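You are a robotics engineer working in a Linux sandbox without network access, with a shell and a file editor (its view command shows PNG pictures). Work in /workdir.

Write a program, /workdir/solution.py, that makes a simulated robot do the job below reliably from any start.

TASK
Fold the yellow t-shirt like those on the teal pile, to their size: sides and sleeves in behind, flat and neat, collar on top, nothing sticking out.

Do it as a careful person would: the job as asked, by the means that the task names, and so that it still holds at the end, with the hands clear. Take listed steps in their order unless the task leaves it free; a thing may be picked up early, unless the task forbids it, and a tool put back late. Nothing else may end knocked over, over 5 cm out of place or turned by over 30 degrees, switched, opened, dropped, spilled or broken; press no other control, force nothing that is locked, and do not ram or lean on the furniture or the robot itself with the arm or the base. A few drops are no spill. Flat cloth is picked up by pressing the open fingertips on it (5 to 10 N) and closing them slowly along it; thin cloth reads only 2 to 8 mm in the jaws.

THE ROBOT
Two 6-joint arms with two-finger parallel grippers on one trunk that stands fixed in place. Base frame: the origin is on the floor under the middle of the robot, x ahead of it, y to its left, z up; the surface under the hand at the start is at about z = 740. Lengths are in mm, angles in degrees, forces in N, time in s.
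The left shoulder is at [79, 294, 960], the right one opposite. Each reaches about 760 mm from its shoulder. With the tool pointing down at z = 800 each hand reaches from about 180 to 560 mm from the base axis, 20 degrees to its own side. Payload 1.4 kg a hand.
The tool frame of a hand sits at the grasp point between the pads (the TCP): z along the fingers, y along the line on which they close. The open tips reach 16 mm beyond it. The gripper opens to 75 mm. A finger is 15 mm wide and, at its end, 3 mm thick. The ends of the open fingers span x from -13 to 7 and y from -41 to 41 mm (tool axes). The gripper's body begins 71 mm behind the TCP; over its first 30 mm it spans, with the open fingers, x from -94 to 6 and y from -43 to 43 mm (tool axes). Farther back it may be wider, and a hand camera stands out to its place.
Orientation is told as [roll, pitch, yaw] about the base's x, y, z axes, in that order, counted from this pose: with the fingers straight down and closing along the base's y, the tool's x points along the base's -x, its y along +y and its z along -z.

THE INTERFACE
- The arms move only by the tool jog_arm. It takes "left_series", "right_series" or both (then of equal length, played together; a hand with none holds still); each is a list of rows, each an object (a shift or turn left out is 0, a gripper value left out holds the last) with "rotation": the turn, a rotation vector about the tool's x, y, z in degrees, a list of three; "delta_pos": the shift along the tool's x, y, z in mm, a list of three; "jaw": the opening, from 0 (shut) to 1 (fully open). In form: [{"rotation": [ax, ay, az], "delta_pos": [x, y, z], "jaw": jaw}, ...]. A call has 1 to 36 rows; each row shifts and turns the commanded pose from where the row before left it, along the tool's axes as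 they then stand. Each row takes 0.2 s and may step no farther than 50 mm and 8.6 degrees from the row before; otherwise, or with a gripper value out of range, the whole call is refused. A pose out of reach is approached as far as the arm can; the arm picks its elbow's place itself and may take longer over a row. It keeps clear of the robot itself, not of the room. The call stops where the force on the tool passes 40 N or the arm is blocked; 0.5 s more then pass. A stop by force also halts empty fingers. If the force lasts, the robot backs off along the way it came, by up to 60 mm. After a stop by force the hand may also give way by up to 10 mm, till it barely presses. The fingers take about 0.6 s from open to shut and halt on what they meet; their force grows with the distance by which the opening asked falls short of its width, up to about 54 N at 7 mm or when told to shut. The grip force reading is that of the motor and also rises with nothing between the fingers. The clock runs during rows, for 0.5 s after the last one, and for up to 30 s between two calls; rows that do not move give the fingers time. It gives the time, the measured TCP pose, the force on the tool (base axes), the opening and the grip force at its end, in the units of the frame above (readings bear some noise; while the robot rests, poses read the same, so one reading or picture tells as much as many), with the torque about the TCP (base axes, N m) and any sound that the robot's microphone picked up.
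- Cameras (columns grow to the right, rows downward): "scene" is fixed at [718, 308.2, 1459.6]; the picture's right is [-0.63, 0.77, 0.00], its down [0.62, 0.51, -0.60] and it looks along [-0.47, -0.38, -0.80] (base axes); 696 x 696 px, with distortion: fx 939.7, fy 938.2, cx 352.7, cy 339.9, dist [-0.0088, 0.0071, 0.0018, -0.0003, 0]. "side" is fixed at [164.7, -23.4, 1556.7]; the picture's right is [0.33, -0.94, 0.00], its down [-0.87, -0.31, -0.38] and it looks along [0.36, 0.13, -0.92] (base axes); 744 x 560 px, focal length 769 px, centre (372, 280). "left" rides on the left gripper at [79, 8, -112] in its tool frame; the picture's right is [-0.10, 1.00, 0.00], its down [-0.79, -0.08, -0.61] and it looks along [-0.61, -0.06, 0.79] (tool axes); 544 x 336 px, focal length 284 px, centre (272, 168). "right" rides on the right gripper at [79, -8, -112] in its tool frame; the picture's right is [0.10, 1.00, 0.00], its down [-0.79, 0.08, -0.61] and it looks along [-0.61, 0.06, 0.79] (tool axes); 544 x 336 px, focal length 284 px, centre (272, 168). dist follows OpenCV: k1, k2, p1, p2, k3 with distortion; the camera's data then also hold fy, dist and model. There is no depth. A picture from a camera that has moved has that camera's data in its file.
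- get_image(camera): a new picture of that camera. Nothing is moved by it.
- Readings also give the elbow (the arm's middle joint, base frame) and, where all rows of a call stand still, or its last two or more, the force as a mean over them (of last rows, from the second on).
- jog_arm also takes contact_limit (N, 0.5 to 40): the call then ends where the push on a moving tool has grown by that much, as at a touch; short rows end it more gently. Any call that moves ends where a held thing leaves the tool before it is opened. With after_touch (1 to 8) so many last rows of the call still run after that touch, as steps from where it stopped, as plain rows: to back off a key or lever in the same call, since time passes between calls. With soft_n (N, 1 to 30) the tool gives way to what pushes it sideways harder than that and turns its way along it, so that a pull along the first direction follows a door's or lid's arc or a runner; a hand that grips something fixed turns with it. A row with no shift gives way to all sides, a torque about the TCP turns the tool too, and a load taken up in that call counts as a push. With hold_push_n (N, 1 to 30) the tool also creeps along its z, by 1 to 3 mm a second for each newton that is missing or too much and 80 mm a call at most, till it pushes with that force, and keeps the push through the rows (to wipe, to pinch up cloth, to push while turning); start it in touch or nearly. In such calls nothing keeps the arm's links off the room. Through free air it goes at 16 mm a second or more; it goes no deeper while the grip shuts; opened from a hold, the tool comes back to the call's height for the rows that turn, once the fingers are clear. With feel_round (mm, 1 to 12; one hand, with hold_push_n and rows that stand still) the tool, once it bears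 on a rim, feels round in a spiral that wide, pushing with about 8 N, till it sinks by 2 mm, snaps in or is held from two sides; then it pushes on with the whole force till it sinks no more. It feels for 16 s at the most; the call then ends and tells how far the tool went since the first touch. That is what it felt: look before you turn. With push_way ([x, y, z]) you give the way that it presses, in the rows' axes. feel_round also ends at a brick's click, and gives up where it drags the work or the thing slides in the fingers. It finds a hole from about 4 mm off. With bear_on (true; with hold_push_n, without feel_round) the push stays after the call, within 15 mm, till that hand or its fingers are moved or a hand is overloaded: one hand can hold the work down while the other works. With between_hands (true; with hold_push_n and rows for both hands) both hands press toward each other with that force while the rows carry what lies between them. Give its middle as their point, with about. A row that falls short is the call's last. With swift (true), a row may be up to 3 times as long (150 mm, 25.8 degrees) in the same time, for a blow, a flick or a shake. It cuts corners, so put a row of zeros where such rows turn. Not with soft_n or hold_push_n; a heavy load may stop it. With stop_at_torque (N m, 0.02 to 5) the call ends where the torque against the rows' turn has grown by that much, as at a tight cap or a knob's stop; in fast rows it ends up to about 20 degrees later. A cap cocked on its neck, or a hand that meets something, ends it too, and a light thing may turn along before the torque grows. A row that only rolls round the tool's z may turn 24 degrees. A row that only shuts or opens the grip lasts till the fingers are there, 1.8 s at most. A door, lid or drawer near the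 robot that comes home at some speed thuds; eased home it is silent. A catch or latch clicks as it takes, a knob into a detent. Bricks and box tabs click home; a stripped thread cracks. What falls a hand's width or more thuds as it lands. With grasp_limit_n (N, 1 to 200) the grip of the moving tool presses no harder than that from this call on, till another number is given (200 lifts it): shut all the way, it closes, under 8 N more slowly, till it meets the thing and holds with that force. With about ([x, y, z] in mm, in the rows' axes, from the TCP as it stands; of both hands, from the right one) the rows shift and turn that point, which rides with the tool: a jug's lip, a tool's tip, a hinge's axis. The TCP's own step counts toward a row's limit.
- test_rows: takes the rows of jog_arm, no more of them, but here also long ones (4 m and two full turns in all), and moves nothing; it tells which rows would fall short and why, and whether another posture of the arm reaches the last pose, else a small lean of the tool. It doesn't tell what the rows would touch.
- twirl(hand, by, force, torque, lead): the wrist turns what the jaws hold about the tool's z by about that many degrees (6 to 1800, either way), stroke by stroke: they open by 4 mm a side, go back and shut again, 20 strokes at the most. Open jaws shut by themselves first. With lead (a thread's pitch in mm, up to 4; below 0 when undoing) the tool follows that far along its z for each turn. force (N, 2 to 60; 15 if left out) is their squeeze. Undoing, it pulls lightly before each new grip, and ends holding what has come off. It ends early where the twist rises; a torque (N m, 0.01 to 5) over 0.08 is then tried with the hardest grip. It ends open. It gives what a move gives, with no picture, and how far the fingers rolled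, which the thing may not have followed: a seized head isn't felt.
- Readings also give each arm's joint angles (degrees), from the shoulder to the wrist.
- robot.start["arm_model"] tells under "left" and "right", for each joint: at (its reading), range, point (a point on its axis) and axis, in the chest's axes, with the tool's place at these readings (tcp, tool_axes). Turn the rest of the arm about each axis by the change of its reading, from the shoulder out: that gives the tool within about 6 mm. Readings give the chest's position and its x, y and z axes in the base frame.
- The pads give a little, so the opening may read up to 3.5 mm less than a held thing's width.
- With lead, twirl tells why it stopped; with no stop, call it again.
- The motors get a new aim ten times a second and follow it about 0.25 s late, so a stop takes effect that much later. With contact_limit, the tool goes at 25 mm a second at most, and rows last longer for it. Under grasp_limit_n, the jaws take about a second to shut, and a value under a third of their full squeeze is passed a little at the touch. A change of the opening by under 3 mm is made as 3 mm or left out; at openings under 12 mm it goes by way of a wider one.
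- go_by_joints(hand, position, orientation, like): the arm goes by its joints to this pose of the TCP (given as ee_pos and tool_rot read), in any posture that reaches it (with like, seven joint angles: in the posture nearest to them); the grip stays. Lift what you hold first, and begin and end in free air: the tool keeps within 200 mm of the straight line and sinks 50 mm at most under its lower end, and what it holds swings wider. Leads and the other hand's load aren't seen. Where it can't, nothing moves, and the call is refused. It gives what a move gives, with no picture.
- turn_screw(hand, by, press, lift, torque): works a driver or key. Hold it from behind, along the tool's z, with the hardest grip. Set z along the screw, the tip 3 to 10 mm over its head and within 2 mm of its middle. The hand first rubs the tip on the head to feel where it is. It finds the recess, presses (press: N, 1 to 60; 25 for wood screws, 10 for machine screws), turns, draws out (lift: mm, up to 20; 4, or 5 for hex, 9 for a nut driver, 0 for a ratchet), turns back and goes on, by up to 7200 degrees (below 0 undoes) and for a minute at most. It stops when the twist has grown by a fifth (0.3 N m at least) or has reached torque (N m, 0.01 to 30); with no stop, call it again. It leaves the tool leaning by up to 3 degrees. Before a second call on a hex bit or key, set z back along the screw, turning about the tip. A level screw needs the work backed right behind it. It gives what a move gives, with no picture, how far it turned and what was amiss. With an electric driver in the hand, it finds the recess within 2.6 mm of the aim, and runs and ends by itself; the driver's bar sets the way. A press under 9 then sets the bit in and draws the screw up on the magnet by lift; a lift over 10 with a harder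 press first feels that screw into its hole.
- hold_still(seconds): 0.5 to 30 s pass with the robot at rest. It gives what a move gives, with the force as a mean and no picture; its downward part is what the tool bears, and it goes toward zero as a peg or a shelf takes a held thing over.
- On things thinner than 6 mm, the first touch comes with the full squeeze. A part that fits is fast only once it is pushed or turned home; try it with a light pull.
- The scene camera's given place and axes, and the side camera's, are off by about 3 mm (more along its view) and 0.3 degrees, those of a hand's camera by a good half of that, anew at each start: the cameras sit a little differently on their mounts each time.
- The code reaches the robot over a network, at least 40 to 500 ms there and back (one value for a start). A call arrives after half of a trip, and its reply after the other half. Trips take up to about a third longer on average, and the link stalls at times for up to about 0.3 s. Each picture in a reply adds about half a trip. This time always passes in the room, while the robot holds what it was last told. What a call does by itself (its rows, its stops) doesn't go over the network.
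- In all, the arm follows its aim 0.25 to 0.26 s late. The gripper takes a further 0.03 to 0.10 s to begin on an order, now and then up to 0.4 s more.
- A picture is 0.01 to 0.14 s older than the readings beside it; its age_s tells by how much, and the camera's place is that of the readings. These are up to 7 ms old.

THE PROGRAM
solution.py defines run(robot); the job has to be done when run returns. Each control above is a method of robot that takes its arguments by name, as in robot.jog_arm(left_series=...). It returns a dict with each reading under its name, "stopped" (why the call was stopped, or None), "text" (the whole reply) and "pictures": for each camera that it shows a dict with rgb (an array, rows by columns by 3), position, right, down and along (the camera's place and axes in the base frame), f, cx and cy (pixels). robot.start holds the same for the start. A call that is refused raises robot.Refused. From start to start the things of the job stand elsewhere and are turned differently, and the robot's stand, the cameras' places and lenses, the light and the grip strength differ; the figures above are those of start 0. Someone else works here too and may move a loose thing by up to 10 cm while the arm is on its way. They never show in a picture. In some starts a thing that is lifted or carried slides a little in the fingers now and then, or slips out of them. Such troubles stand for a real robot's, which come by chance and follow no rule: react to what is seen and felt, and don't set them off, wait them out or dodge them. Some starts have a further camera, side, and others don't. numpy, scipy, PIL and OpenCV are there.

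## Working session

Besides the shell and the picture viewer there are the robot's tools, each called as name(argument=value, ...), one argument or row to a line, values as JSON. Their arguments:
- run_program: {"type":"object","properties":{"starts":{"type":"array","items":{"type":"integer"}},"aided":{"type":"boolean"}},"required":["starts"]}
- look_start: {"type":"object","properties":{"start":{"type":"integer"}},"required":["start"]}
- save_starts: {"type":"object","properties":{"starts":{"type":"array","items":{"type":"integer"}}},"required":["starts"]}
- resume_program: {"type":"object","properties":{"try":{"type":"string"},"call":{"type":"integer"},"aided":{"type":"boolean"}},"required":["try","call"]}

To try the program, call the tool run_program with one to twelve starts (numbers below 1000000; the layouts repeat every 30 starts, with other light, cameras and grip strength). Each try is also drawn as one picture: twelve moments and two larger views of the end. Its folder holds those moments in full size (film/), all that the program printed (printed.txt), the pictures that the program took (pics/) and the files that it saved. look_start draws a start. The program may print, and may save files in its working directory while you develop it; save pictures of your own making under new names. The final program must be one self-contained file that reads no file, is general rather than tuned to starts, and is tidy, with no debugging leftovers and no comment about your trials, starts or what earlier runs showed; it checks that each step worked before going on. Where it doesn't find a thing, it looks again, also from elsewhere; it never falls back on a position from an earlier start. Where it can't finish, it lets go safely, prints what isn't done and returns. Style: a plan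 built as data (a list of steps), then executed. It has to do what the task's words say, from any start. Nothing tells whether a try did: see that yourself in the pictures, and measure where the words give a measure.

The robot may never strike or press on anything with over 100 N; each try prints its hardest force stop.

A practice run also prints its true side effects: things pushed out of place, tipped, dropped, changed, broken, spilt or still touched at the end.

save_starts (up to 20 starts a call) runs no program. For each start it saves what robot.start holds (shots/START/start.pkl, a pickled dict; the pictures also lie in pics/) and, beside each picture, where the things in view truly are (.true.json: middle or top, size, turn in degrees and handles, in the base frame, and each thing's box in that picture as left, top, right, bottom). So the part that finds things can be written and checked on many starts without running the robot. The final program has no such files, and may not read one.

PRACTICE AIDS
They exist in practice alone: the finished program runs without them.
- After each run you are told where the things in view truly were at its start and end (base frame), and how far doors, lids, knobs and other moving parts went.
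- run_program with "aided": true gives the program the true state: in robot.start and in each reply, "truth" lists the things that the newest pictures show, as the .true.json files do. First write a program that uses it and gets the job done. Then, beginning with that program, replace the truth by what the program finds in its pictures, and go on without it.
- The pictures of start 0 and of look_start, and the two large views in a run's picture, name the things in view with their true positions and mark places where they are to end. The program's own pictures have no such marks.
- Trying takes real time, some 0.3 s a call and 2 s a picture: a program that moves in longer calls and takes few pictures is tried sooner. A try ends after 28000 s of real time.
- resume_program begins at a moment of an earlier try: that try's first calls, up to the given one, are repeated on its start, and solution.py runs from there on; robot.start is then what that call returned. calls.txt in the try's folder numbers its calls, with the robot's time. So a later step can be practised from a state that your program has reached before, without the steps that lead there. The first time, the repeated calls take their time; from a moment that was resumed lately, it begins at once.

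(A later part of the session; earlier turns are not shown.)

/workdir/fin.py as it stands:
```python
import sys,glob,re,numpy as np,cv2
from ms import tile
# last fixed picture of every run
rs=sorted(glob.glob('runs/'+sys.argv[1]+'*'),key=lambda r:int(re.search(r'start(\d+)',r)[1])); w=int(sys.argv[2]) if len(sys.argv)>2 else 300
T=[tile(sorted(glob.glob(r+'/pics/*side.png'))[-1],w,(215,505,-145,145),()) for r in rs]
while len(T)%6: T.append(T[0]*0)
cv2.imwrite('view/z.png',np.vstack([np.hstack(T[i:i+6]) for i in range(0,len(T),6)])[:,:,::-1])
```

run_program(
  starts=[17,18,11,4,13,15,39,20,23,25,27,28],
  aided=true,
)

```text
start 17: the program ran to its end; ended at 114 s after 73 calls; force stops 0; side effects: none; picture: runs/021_start17/film.png
truly, at the start (base frame, mm): yellow t-shirt middle [505.0, 2.0, 742.0], its own corners (two of the hem, then the upper outer ends) [[335.0, -188.0, 742.0], [273.0, 107.0, 742.0], [556.0, 248.0, 743.0], [651.0, -202.0, 743.0]], the middle of its top edge [681.0, 39.0, 742.0], 100% lying open; folded teal t-shirt middle [395.0, -397.0, 770.0], turned -92.0 degrees; folded teal t-shirt middle [401.0, -393.0, 750.0], turned -95.0 degrees
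truly, at the end (base frame, mm): yellow t-shirt middle [353.0, 8.0, 753.0], its own corners (two of the hem, then the upper outer ends) [[275.0, -32.0, 754.0], [271.0, 43.0, 750.0], [343.0, 27.0, 748.0], [330.0, 2.0, 750.0]], the middle of its top edge [277.0, 4.0, 747.0], 28% lying open; folded teal t-shirt middle [395.0, -397.0, 770.0], turned -92.0 degrees; glazed lid middle [414.0, 495.0, 758.0], turned 0.0 degrees; folded teal t-shirt middle [401.0, -393.0, 750.0], turned -95.0 degrees; short divider middle [414.0, 675.0, 770.0], turned 0.0 degrees; divider rack middle [414.0, 675.0, 753.0], turned -90.0 degrees; short divider middle [414.0, 707.0, 770.0], turned 0.0 degrees

start 18: the program ran to its end; ended at 114 s after 81 calls; force stops 0; side effects: none; picture: runs/021_start18/film.png
truly, at the start (base frame, mm): yellow t-shirt middle [466.0, -55.0, 742.0], its own corners (two of the hem, then the upper outer ends) [[280.0, -229.0, 742.0], [244.0, 70.0, 742.0], [539.0, 185.0, 743.0], [593.0, -272.0, 743.0]], the middle of its top edge [645.0, -34.0, 742.0], 100% lying open; folded teal t-shirt middle [428.0, -516.0, 770.0], turned -89.0 degrees; folded teal t-shirt middle [434.0, -511.0, 750.0], turned -92.0 degrees
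truly, at the end (base frame, mm): yellow t-shirt middle [363.0, 2.0, 753.0], its own corners (two of the hem, then the upper outer ends) [[274.0, -38.0, 750.0], [276.0, 33.0, 751.0], [346.0, 25.0, 744.0], [345.0, -26.0, 755.0]], the middle of its top edge [269.0, 1.0, 748.0], 30% lying open; folded teal t-shirt middle [428.0, -516.0, 770.0], turned -89.0 degrees; glazed lid middle [414.0, 445.0, 758.0], turned 0.0 degrees; folded teal t-shirt middle [434.0, -511.0, 750.0], turned -92.0 degrees

start 11: the program ran to its end; ended at 129 s after 81 calls; force stops 0; side effects: none; picture: runs/021_start11/film.png
truly, at the start (base frame, mm): yellow t-shirt middle [452.0, -12.0, 742.0], its own corners (two of the hem, then the upper outer ends) [[291.0, -209.0, 742.0], [216.0, 83.0, 742.0], [492.0, 236.0, 743.0], [607.0, -210.0, 743.0]], the middle of its top edge [626.0, 33.0, 742.0], 100% lying open; folded teal t-shirt middle [364.0, -448.0, 770.0], turned -86.0 degrees; folded teal t-shirt middle [370.0, -442.0, 750.0], turned -89.0 degrees; glazed lid middle [364.0, 495.0, 758.0], turned 0.0 degrees
truly, at the end (base frame, mm): yellow t-shirt middle [364.0, 8.0, 753.0], its own corners (two of the hem, then the upper outer ends) [[279.0, -22.0, 753.0], [274.0, 29.0, 752.0], [352.0, 22.0, 745.0], [355.0, -1.0, 745.0]], the middle of its top edge [272.0, 6.0, 748.0], 30% lying open; folded teal t-shirt middle [364.0, -448.0, 770.0], turned -86.0 degrees; glazed lid middle [364.0, 495.0, 758.0], turned 0.0 degrees; folded teal t-shirt middle [370.0, -442.0, 750.0], turned -89.0 degrees; short divider middle [364.0, 675.0, 770.0], turned 0.0 degrees; divider rack middle [364.0, 675.0, 753.0], turned -90.0 degrees; short divider middle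 [364.0, 707.0, 770.0], turned 0.0 degrees

start 4: the program ran to its end; ended at 121 s after 76 calls; force stops 0; side effects: none; picture: runs/021_start4/film.png
truly, at the start (base frame, mm): yellow t-shirt middle [465.0, 48.0, 742.0], its own corners (two of the hem, then the upper outer ends) [[239.0, -68.0, 742.0], [286.0, 229.0, 742.0], [601.0, 260.0, 743.0], [528.0, -195.0, 743.0]], the middle of its top edge [643.0, 20.0, 742.0], 100% lying open; folded teal t-shirt middle [443.0, -389.0, 770.0], turned -97.0 degrees; folded teal t-shirt middle [448.0, -384.0, 750.0], turned -99.0 degrees; glazed lid middle [414.0, 545.0, 758.0], turned 0.0 degrees
truly, at the end (base frame, mm): yellow t-shirt middle [364.0, 14.0, 754.0], its own corners (two of the hem, then the upper outer ends) [[268.0, -22.0, 750.0], [272.0, 41.0, 754.0], [366.0, 61.0, 752.0], [367.0, 10.0, 747.0]], the middle of its top edge [286.0, 17.0, 746.0], 29% lying open; glazed lid middle [414.0, 545.0, 758.0], turned 0.0 degrees; folded teal t-shirt middle [443.0, -389.0, 770.0], turned -97.0 degrees; folded teal t-shirt middle [448.0, -384.0, 750.0], turned -99.0 degrees; short divider middle [414.0, 725.0, 770.0], turned 0.0 degrees; divider rack middle [414.0, 725.0, 753.0], turned -90.0 degrees; short divider middle [414.0, 757.0, 770.0], turned 0.0 degrees

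start 13: the program ran to its end; ended at 141 s after 73 calls; force stops 0; side effects: none; picture: runs/021_start13/film.png
truly, at the start (base frame, mm): yellow t-shirt middle [494.0, 53.0, 742.0], its own corners (two of the hem, then the upper outer ends) [[296.0, -106.0, 742.0], [282.0, 194.0, 742.0], [584.0, 288.0, 743.0], [605.0, -172.0, 743.0]], the middle of its top edge [674.0, 62.0, 742.0], 100% lying open; folded teal t-shirt middle [360.0, -417.0, 770.0], turned -93.0 degrees; folded teal t-shirt middle [365.0, -412.0, 750.0], turned -95.0 degrees
truly, at the end (base frame, mm): yellow t-shirt middle [363.0, 13.0, 753.0], its own corners (two of the hem, then the upper outer ends) [[272.0, -18.0, 756.0], [271.0, 54.0, 752.0], [352.0, 35.0, 748.0], [340.0, 8.0, 748.0]], the middle of its top edge [280.0, 8.0, 746.0], 29% lying open; folded teal t-shirt middle [360.0, -417.0, 770.0], turned -93.0 degrees; folded teal t-shirt middle [365.0, -412.0, 750.0], turned -95.0 degrees; glazed lid middle [414.0, 545.0, 758.0], turned 0.0 degrees; short divider middle [414.0, 725.0, 770.0], turned 0.0 degrees; divider rack middle [414.0, 725.0, 753.0], turned -90.0 degrees; short divider middle [414.0, 757.0, 770.0], turned 0.0 degrees

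start 15: the program ran to its end; ended at 120 s after 73 calls; force stops 0; side effects: none; picture: runs/021_start15/film.png
truly, at the start (base frame, mm): yellow t-shirt middle [457.0, 123.0, 742.0], its own corners (two of the hem, then the upper outer ends) [[230.0, 7.0, 742.0], [278.0, 305.0, 742.0], [593.0, 335.0, 743.0], [520.0, -120.0, 743.0]], the middle of its top edge [634.0, 95.0, 742.0], 100% lying open; folded teal t-shirt middle [413.0, -344.0, 770.0], turned -94.0 degrees; folded teal t-shirt middle [419.0, -339.0, 750.0], turned -97.0 degrees; glazed lid middle [414.0, 595.0, 758.0], turned 0.0 degrees
truly, at the end (base frame, mm): yellow t-shirt middle [361.0, 5.0, 753.0], its own corners (two of the hem, then the upper outer ends) [[270.0, -22.0, 751.0], [273.0, 35.0, 750.0], [325.0, 28.0, 747.0], [330.0, -44.0, 750.0]], the middle of its top edge [271.0, 6.0, 750.0], 29% lying open; folded teal t-shirt middle [413.0, -344.0, 770.0], turned -94.0 degrees; folded teal t-shirt middle [419.0, -339.0, 750.0], turned -97.0 degrees

start 39: the program ran to its end; ended at 123 s after 73 calls; force stops 0; side effects: none; picture: runs/021_start39/film.png
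truly, at the start (base frame, mm): yellow t-shirt middle [395.0, 121.0, 742.0], its own corners (two of the hem, then the upper outer ends) [[187.0, -26.0, 742.0], [193.0, 275.0, 742.0], [500.0, 349.0, 743.0], [492.0, -111.0, 743.0]], the middle of its top edge [575.0, 118.0, 742.0], 100% lying open; folded teal t-shirt middle [312.0, -290.0, 770.0], turned -84.0 degrees; folded teal t-shirt middle [318.0, -282.0, 750.0], turned -87.0 degrees; glazed lid middle [364.0, 645.0, 758.0], turned 0.0 degrees
truly, at the end (base frame, mm): yellow t-shirt middle [366.0, 14.0, 753.0], its own corners (two of the hem, then the upper outer ends) [[282.0, -25.0, 756.0], [285.0, 64.0, 753.0], [325.0, 68.0, 753.0], [347.0, 10.0, 750.0]], the middle of its top edge [276.0, 16.0, 747.0], 29% lying open; folded teal t-shirt middle [312.0, -290.0, 770.0], turned -84.0 degrees; folded teal t-shirt middle [318.0, -282.0, 750.0], turned -87.0 degrees; glazed lid middle [364.0, 645.0, 758.0], turned 0.0 degrees; short divider middle [364.0, 825.0, 770.0], turned 0.0 degrees; divider rack middle [364.0, 825.0, 753.0], turned -90.0 degrees; short divider middle [364.0, 857.0, 770.0], turned 0.0 degrees

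start 20: the program ran to its end; ended at 142 s after 73 calls; force stops 0; side effects: none; picture: runs/021_start20/film.png
truly, at the start (base frame, mm): yellow t-shirt middle [419.0, -42.0, 742.0], its own corners (two of the hem, then the upper outer ends) [[192.0, -156.0, 742.0], [242.0, 141.0, 742.0], [557.0, 168.0, 743.0], [480.0, -286.0, 743.0]], the middle of its top edge [596.0, -72.0, 742.0], 100% lying open; folded teal t-shirt middle [307.0, -435.0, 770.0], turned -91.0 degrees; folded teal t-shirt middle [313.0, -430.0, 750.0], turned -93.0 degrees
truly, at the end (base frame, mm): yellow t-shirt middle [359.0, 0.0, 752.0], its own corners (two of the hem, then the upper outer ends) [[283.0, -31.0, 752.0], [280.0, 32.0, 750.0], [310.0, 41.0, 750.0], [340.0, -19.0, 753.0]], the middle of its top edge [264.0, 7.0, 743.0], 30% lying open; folded teal t-shirt middle [307.0, -435.0, 770.0], turned -91.0 degrees; folded teal t-shirt middle [313.0, -430.0, 750.0], turned -93.0 degrees; glazed lid middle [364.0, 445.0, 758.0], turned 0.0 degrees; divider rack middle [364.0, 625.0, 753.0], turned -90.0 degrees

start 23: the program ran to its end; ended at 124 s after 77 calls; force stops 0; side effects: none; picture: runs/021_start23/film.png
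truly, at the start (base frame, mm): yellow t-shirt middle [454.0, -43.0, 742.0], its own corners (two of the hem, then the upper outer ends) [[248.0, -192.0, 742.0], [250.0, 109.0, 742.0], [556.0, 186.0, 743.0], [553.0, -274.0, 743.0]], the middle of its top edge [634.0, -44.0, 742.0], 100% lying open; folded teal t-shirt middle [365.0, -473.0, 770.0], turned -104.0 degrees; folded teal t-shirt middle [369.0, -470.0, 750.0], turned -106.0 degrees; glazed lid middle [414.0, 445.0, 758.0], turned 0.0 degrees
truly, at the end (base frame, mm): yellow t-shirt middle [364.0, 1.0, 752.0], its own corners (two of the hem, then the upper outer ends) [[284.0, -24.0, 752.0], [285.0, 41.0, 749.0], [313.0, 27.0, 745.0], [340.0, 4.0, 747.0]], the middle of its top edge [271.0, -7.0, 745.0], 30% lying open; folded teal t-shirt middle [365.0, -473.0, 770.0], turned -104.0 degrees; folded teal t-shirt middle [369.0, -470.0, 750.0], turned -106.0 degrees; glazed lid middle [414.0, 445.0, 758.0], turned 0.0 degrees

start 25: the program ran to its end; ended at 122 s after 77 calls; force stops 0; side effects: none; picture: runs/021_start25/film.png
truly, at the start (base frame, mm): yellow t-shirt middle [410.0, -4.0, 742.0], its own corners (two of the hem, then the upper outer ends) [[182.0, -117.0, 742.0], [234.0, 180.0, 742.0], [549.0, 205.0, 743.0], [469.0, -248.0, 743.0]], the middle of its top edge [587.0, -35.0, 742.0], 100% lying open; folded teal t-shirt middle [364.0, -428.0, 770.0], turned -73.0 degrees; folded teal t-shirt middle [368.0, -418.0, 750.0], turned -75.0 degrees
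truly, at the end (base frame, mm): yellow t-shirt middle [359.0, -5.0, 753.0], its own corners (two of the hem, then the upper outer ends) [[284.0, -34.0, 750.0], [282.0, 28.0, 750.0], [328.0, 15.0, 752.0], [333.0, -54.0, 749.0]], the middle of its top edge [263.0, 10.0, 742.0], 31% lying open; folded teal t-shirt middle [364.0, -428.0, 770.0], turned -73.0 degrees; folded teal t-shirt middle [368.0, -418.0, 750.0], turned -75.0 degrees; glazed lid middle [364.0, 495.0, 758.0], turned 0.0 degrees

start 27: the program ran to its end; ended at 209 s after 146 calls; force stops 0; side effects: none; picture: runs/021_start27/film.png
truly, at the start (base frame, mm): yellow t-shirt middle [451.0, 85.0, 742.0], its own corners (two of the hem, then the upper outer ends) [[233.0, -47.0, 742.0], [260.0, 253.0, 742.0], [572.0, 305.0, 743.0], [531.0, -154.0, 743.0]], the middle of its top edge [630.0, 69.0, 742.0], 100% lying open; folded teal t-shirt middle [459.0, -367.0, 770.0], turned -89.0 degrees; folded teal t-shirt middle [465.0, -362.0, 750.0], turned -92.0 degrees; glazed lid middle [414.0, 595.0, 758.0], turned 0.0 degrees
truly, at the end (base frame, mm): yellow t-shirt middle [365.0, 15.0, 752.0], its own corners (two of the hem, then the upper outer ends) [[276.0, -23.0, 755.0], [292.0, 35.0, 749.0], [352.0, 27.0, 751.0], [337.0, 9.0, 750.0]], the middle of its top edge [273.0, 16.0, 747.0], 30% lying open; folded teal t-shirt middle [459.0, -367.0, 770.0], turned -89.0 degrees; folded teal t-shirt middle [465.0, -362.0, 750.0], turned -92.0 degrees

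start 28: the program ran to its end; ended at 109 s after 73 calls; force stops 0; side effects: none; picture: runs/021_start28/film.png
truly, at the start (base frame, mm): yellow t-shirt middle [470.0, 96.0, 742.0], its own corners (two of the hem, then the upper outer ends) [[289.0, -83.0, 742.0], [245.0, 215.0, 742.0], [537.0, 338.0, 743.0], [603.0, -118.0, 743.0]], the middle of its top edge [648.0, 122.0, 742.0], 100% lying open; folded teal t-shirt middle [428.0, -348.0, 770.0], turned -78.0 degrees; folded teal t-shirt middle [432.0, -338.0, 750.0], turned -80.0 degrees
truly, at the end (base frame, mm): yellow t-shirt middle [360.0, 7.0, 753.0], its own corners (two of the hem, then the upper outer ends) [[271.0, -24.0, 754.0], [280.0, 45.0, 751.0], [345.0, 14.0, 750.0], [346.0, -14.0, 764.0]], the middle of its top edge [267.0, 3.0, 748.0], 29% lying open; folded teal t-shirt middle [428.0, -348.0, 770.0], turned -78.0 degrees; glazed lid middle [414.0, 595.0, 758.0], turned 0.0 degrees; folded teal t-shirt middle [432.0, -338.0, 750.0], turned -80.0 degrees; divider rack middle [414.0, 775.0, 753.0], turned -90.0 degrees
```

```bash
cd /workdir && python3 sm.py 021 2; python3 an.py 021; python3 fin.py 021
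```

```text
4 {offn2=36, offz2=6} :[264,77]-8.7 slid :[269,9]-0.7 P3.3/2.5 r:[267,5]0.0 P3.3/3.2 
    lr:[261,9]0.3 k0.935 L[84,82,80,91,88] R[83,83,84,87,88] [180,399] top763 P3.3/3.5 
    lrc:[455,8]180.0 k0.931 L[84,86,89,92] R[84,89,93,85] [188,186] top782 
    lrc:[456,10]179.7 k0.928 L[86,87,91,94] R[82,91,96,87] [191,189] top774
11 {} :[255,-62]14.3 slid :[270,3]0.7 P3.2/3.0 r:[268,-4]1.0 P3.9/3.0 
    lr:[263,1]1.7 k0.961 L[83,85,87,88,88] R[83,85,85,88,90] [179,396] top766 P3.2/3.9 
    lrc:[453,14]183.0 k0.915 L[92,90,94,98] R[90,93,96,96] [190,197] top781 
    lrc:[456,16]183.3 k0.914 L[92,91,95,99] R[89,93,95,99] [191,198] top774
13 {offn2=36, offz2=6, z2=23, spread=3} :[295,48]2.7 slid :[269,10]-0.3 P4.6/3.4 r:[265,9]-1.3 P3.1/3.1 
    lr:[261,14]-0.7 k0.966 L[87,88,88,91,92] R[85,87,87,89,90] [183,391] top765 P3.1/2.6 
    lrc:[454,16]180.3 k0.923 L[87,92,97,85] R[88,92,94,88] [193,183] top785 
    lrc:[457,18]180.3 k0.924 L[87,91,95,86] R[86,92,94,91] [191,187] top779
15 {} :[260,155]-9.0 slid :[270,5]0.7 P2.5/3.8 r:[267,1]0.3 P2.9/2.5 
    lr:[260,8]0.3 k0.922 L[83,83,81,85,86] R[80,82,83,85,87] [176,391] top769 P3.9/3.4 
    lrc:[454,4]180.7 k0.929 L[87,93,96,89] R[88,92,95,88] [188,191] top782 
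    lrc:[455,4]180.3 k0.922 L[84,92,97,93] R[87,91,96,89] [189,194] top774
17 {offn2=36, offz2=6} :[303,-40]12.0 slid :[267,9]-0.7 P2.3/1.8 r:[263,3]-0.7 P3.0/3.5 
    lr:[257,8]-0.7 k0.949 L[90,87,86,84,82] R[87,89,84,84,84] [179,390] top765 P3.0/3.2 
    lrc:[443,7]179.3 k0.900 L[90,91,94,86] R[86,91,95,89] [189,191] top785 
    lrc:[443,10]181.0 k0.909 L[90,89,94,88] R[85,92,94,91] [193,189] top778
18 {offn2=36, offz2=6, z2=23, spread=3} :[263,-80]6.7 slid :[267,15]-1.3 P2.2/3.3 r:[263,11]-1.3 slid r:[266,-7]-0.3 P3.3/3.5 
    lr:[261,-1]0.7 k0.970 L[85,88,90,89,87] R[84,89,89,88,87] [391,179] top766 P3.3/2.9 
    lrc:[451,3]180.7 k0.948 L[94,92,91,88] R[89,93,92,93] [187,197] top784 
    lrc:[452,4]180.3 k0.935 L[94,92,92,89] R[89,93,95,95] [188,198] top780
20 {offn2=36, offz2=6, z2=23, spread=3} :[219,-8]-9.3 slid :[272,-2]1.3 P3.4/4.2 r:[267,-6]1.3 P3.4/2.1 
    lr:[260,2]1.3 k0.946 L[86,85,85,87,87] R[85,85,85,87,88] [176,391] top767 P3.6/3.6 
    lrc:[451,8]181.3 k0.909 L[91,93,98,93] R[91,93,95,100] [192,202] top783 
    lrc:[450,4]180.3 k0.915 L[90,95,98,93] R[90,94,95,100] [199,197] top773
23 {} :[251,-43]-0.3 slid :[271,1]1.3 P3.1/3.4 r:[264,-9]1.3 P3.4/3.1 
    lr:[263,-1]1.7 k0.941 L[83,85,87,90,90] R[82,87,86,89,91] [387,182] top770 P4.0/3.7 
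    lrc:[455,2]181.0 k0.905 L[87,93,99,89] R[90,91,94,97] [191,198] top784 
    lrc:[456,3]183.0 k0.905 L[85,92,96,94] R[86,92,98,103] [194,201] top772
25 {offn2=36, offz2=6} :[208,30]-10.0 slid :[269,2]0.7 P3.1/2.3 r:[266,-6]-0.7 P3.1/3.4 
    lr:[261,-1]-0.3 k0.923 L[85,84,83,86,87] R[85,84,81,84,87] [174,387] top764 P3.7/3.5 
    lrc:[448,-11]175.3 k0.916 L[88,92,97,94] R[84,91,96,94] [193,194] top784 
    lrc:[447,-12]174.3 k0.909 L[89,96,102,90] R[84,94,98,94] [199,201] top776
27 {offn2=36, offz2=6, z2=23, spread=3} :[248,105]-5.0 slid :[269,19]-2.0 P2.2/2.9 r:[265,15]-3.3 slid r:[262,3]-1.7 <!! right hand out of reach, approached as far as the arm can: row 2 (row 2: the arm can't > <!! right hand out of reach, approached as far as the arm can: row 3 (row 3: the arm can't > <!! right hand out of reach, approached as far as the arm can: row 2 (row 2: the arm can't > <!! right hand out of reach, approached as far as the arm can: row 1 (row 1: joint 4 at its> <!! right hand out of reach, approached as far as the arm can: row 1 (row 1: joint 4 at its> <!! right hand out of reach, approached as far as the arm can: row 1 (row 1: joint 4 at its> <!! right hand out of reach, approached as far as the arm can: row 1 (row 1: joint 4 at its> <fold the left side in: a hand could not reach its place> <!! right hand out of reach, approached as far as the arm can: row 3 (row 3: joint 4 at its> <!! right hand out of reach, approached as far as the arm can: row 16 (row 16: joint 4 at i> r:[260,7]-2.0 <fold the left side in: the shirt is not where it was seen> r:[259,22]-4.7 slid r:[260,13]-3.0 slid r:[263,6]-1.7 P2.4/3.4 
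    lr:[259,22]-3.3 k0.946 L[73,89,89,88,86] R[86,88,90,83,96] [185,387] top767 P4.1/4.1 
    lrc:[451,21]181.7 k0.911 L[92,93,95,84] R[93,96,95,92] [187,200] top782 
    lrc:[454,19]180.0 k0.903 L[92,94,101,86] R[93,96,94,97] [191,204] top769
28 {} :[273,69]8.3 slid :[269,11]-0.7 P3.1/2.7 r:[266,8]-1.3 P2.2/2.7 
    lr:[259,13]-0.7 k0.943 L[84,84,85,87,87] R[84,85,85,84,85] [394,173] top770 P3.2/3.9 
    lrc:[452,12]181.0 k0.947 L[90,89,93,88] R[90,92,93,88] [193,188] top782 
    lrc:[455,14]182.0 k0.929 L[90,91,96,94] R[88,94,96,92] [194,193] top778
39 {offn2=36, offz2=6} :[187,124]-1.3 slid :[275,11]-1.0 P3.3/3.0 r:[271,6]-1.0 P3.3/2.3 
    lr:[265,13]-0.7 k0.948 L[89,86,86,86,85] R[88,88,86,85,83] [177,389] top764 P3.3/3.0 
    lrc:[455,10]178.7 k0.904 L[88,92,99,94] R[88,91,94,92] [190,196] top783 
    lrc:[456,11]178.3 k0.904 L[88,92,97,92] R[86,91,96,98] [194,200] top779
021_start4 ol[-2 3]r[5 -8] r: R88 76 dneck[-4 -10] ol[2 7]r[-5 4] lr: L98 R78 dneck[-4 7] pinch l[-30 65] r[-28 -57]
021_start11 ol[7 18]r[7 2] r: R84 84 dneck[-4 -9] ol[-2 4]r[-5 9] lr: L92 R86 dneck[-5 10] pinch l[-25 68] r[-31 -66]
021_start13 ol[6 14]r[3 8] r: R84 82 dneck[-4 -12] ol[2 7]r[5 2] lr: L97 R85 dneck[-4 8] pinch l[-24 75] r[-26 -62]
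021_start15 ol[7 1]r[5 -4] r: R86 85 dneck[-3 -10] ol[5 3]r[8 -10] lr: L84 R89 dneck[-7 12] pinch l[-20 65] r[-18 -67]
021_start17 ol[-9 -10]r[-1 0] r: R86 82 dneck[-5 -10] ol[10 2]r[-1 -4] lr: L83 R83 dneck[-5 8] pinch l[-34 57] r[-30 -52]
021_start18 ol[3 6]r[4 -3] r: R84 85 dneck[-4 -6] ol[3 -2]r[-8 10] lr: L88 R86 dneck[-2 12] pinch l[-32 57] r[-31 -58]
021_start20 ol[6 9]r[-4 -3] r: R85 85 dneck[-4 -6] ol[2 4]r[5 -17] lr: L85 R90 dneck[-7 12] pinch l[-26 63] r[-23 -64]
021_start23 ol[8 30]r[2 -0] r: R82 84 dneck[-8 -12] ol[-6 2]r[4 -3] lr: L97 R84 dneck[-1 6] pinch l[-37 73] r[-23 -62]
021_start25 ol[4 12]r[-11 -6] r: R89 83 dneck[-6 -20] ol[-3 -1]r[9 -30] lr: L85 R89 dneck[-3 12] pinch l[-26 60] r[-31 -67]
021_start27 ol[0 9]r[-7 3] r: R87 78 dneck[-5 -15] ol[2 6]r[10 -25] lr: L89 R93 dneck[-4 1] pinch l[-27 67] r[-56 -71]
021_start28 ol[6 4]r[5 2] r: R84 77 dneck[-4 -14] ol[10 5]r[10 -8] lr: L93 R79 dneck[-4 10] pinch l[-27 68] r[-16 -53]
021_start39 ol[-1 0]r[-5 -5] r: R86 79 dneck[-4 -11] ol[2 -1]r[-0 -12] lr: L88 R80 dneck[-6 12] pinch l[-34 61] r[-29 -54]
```

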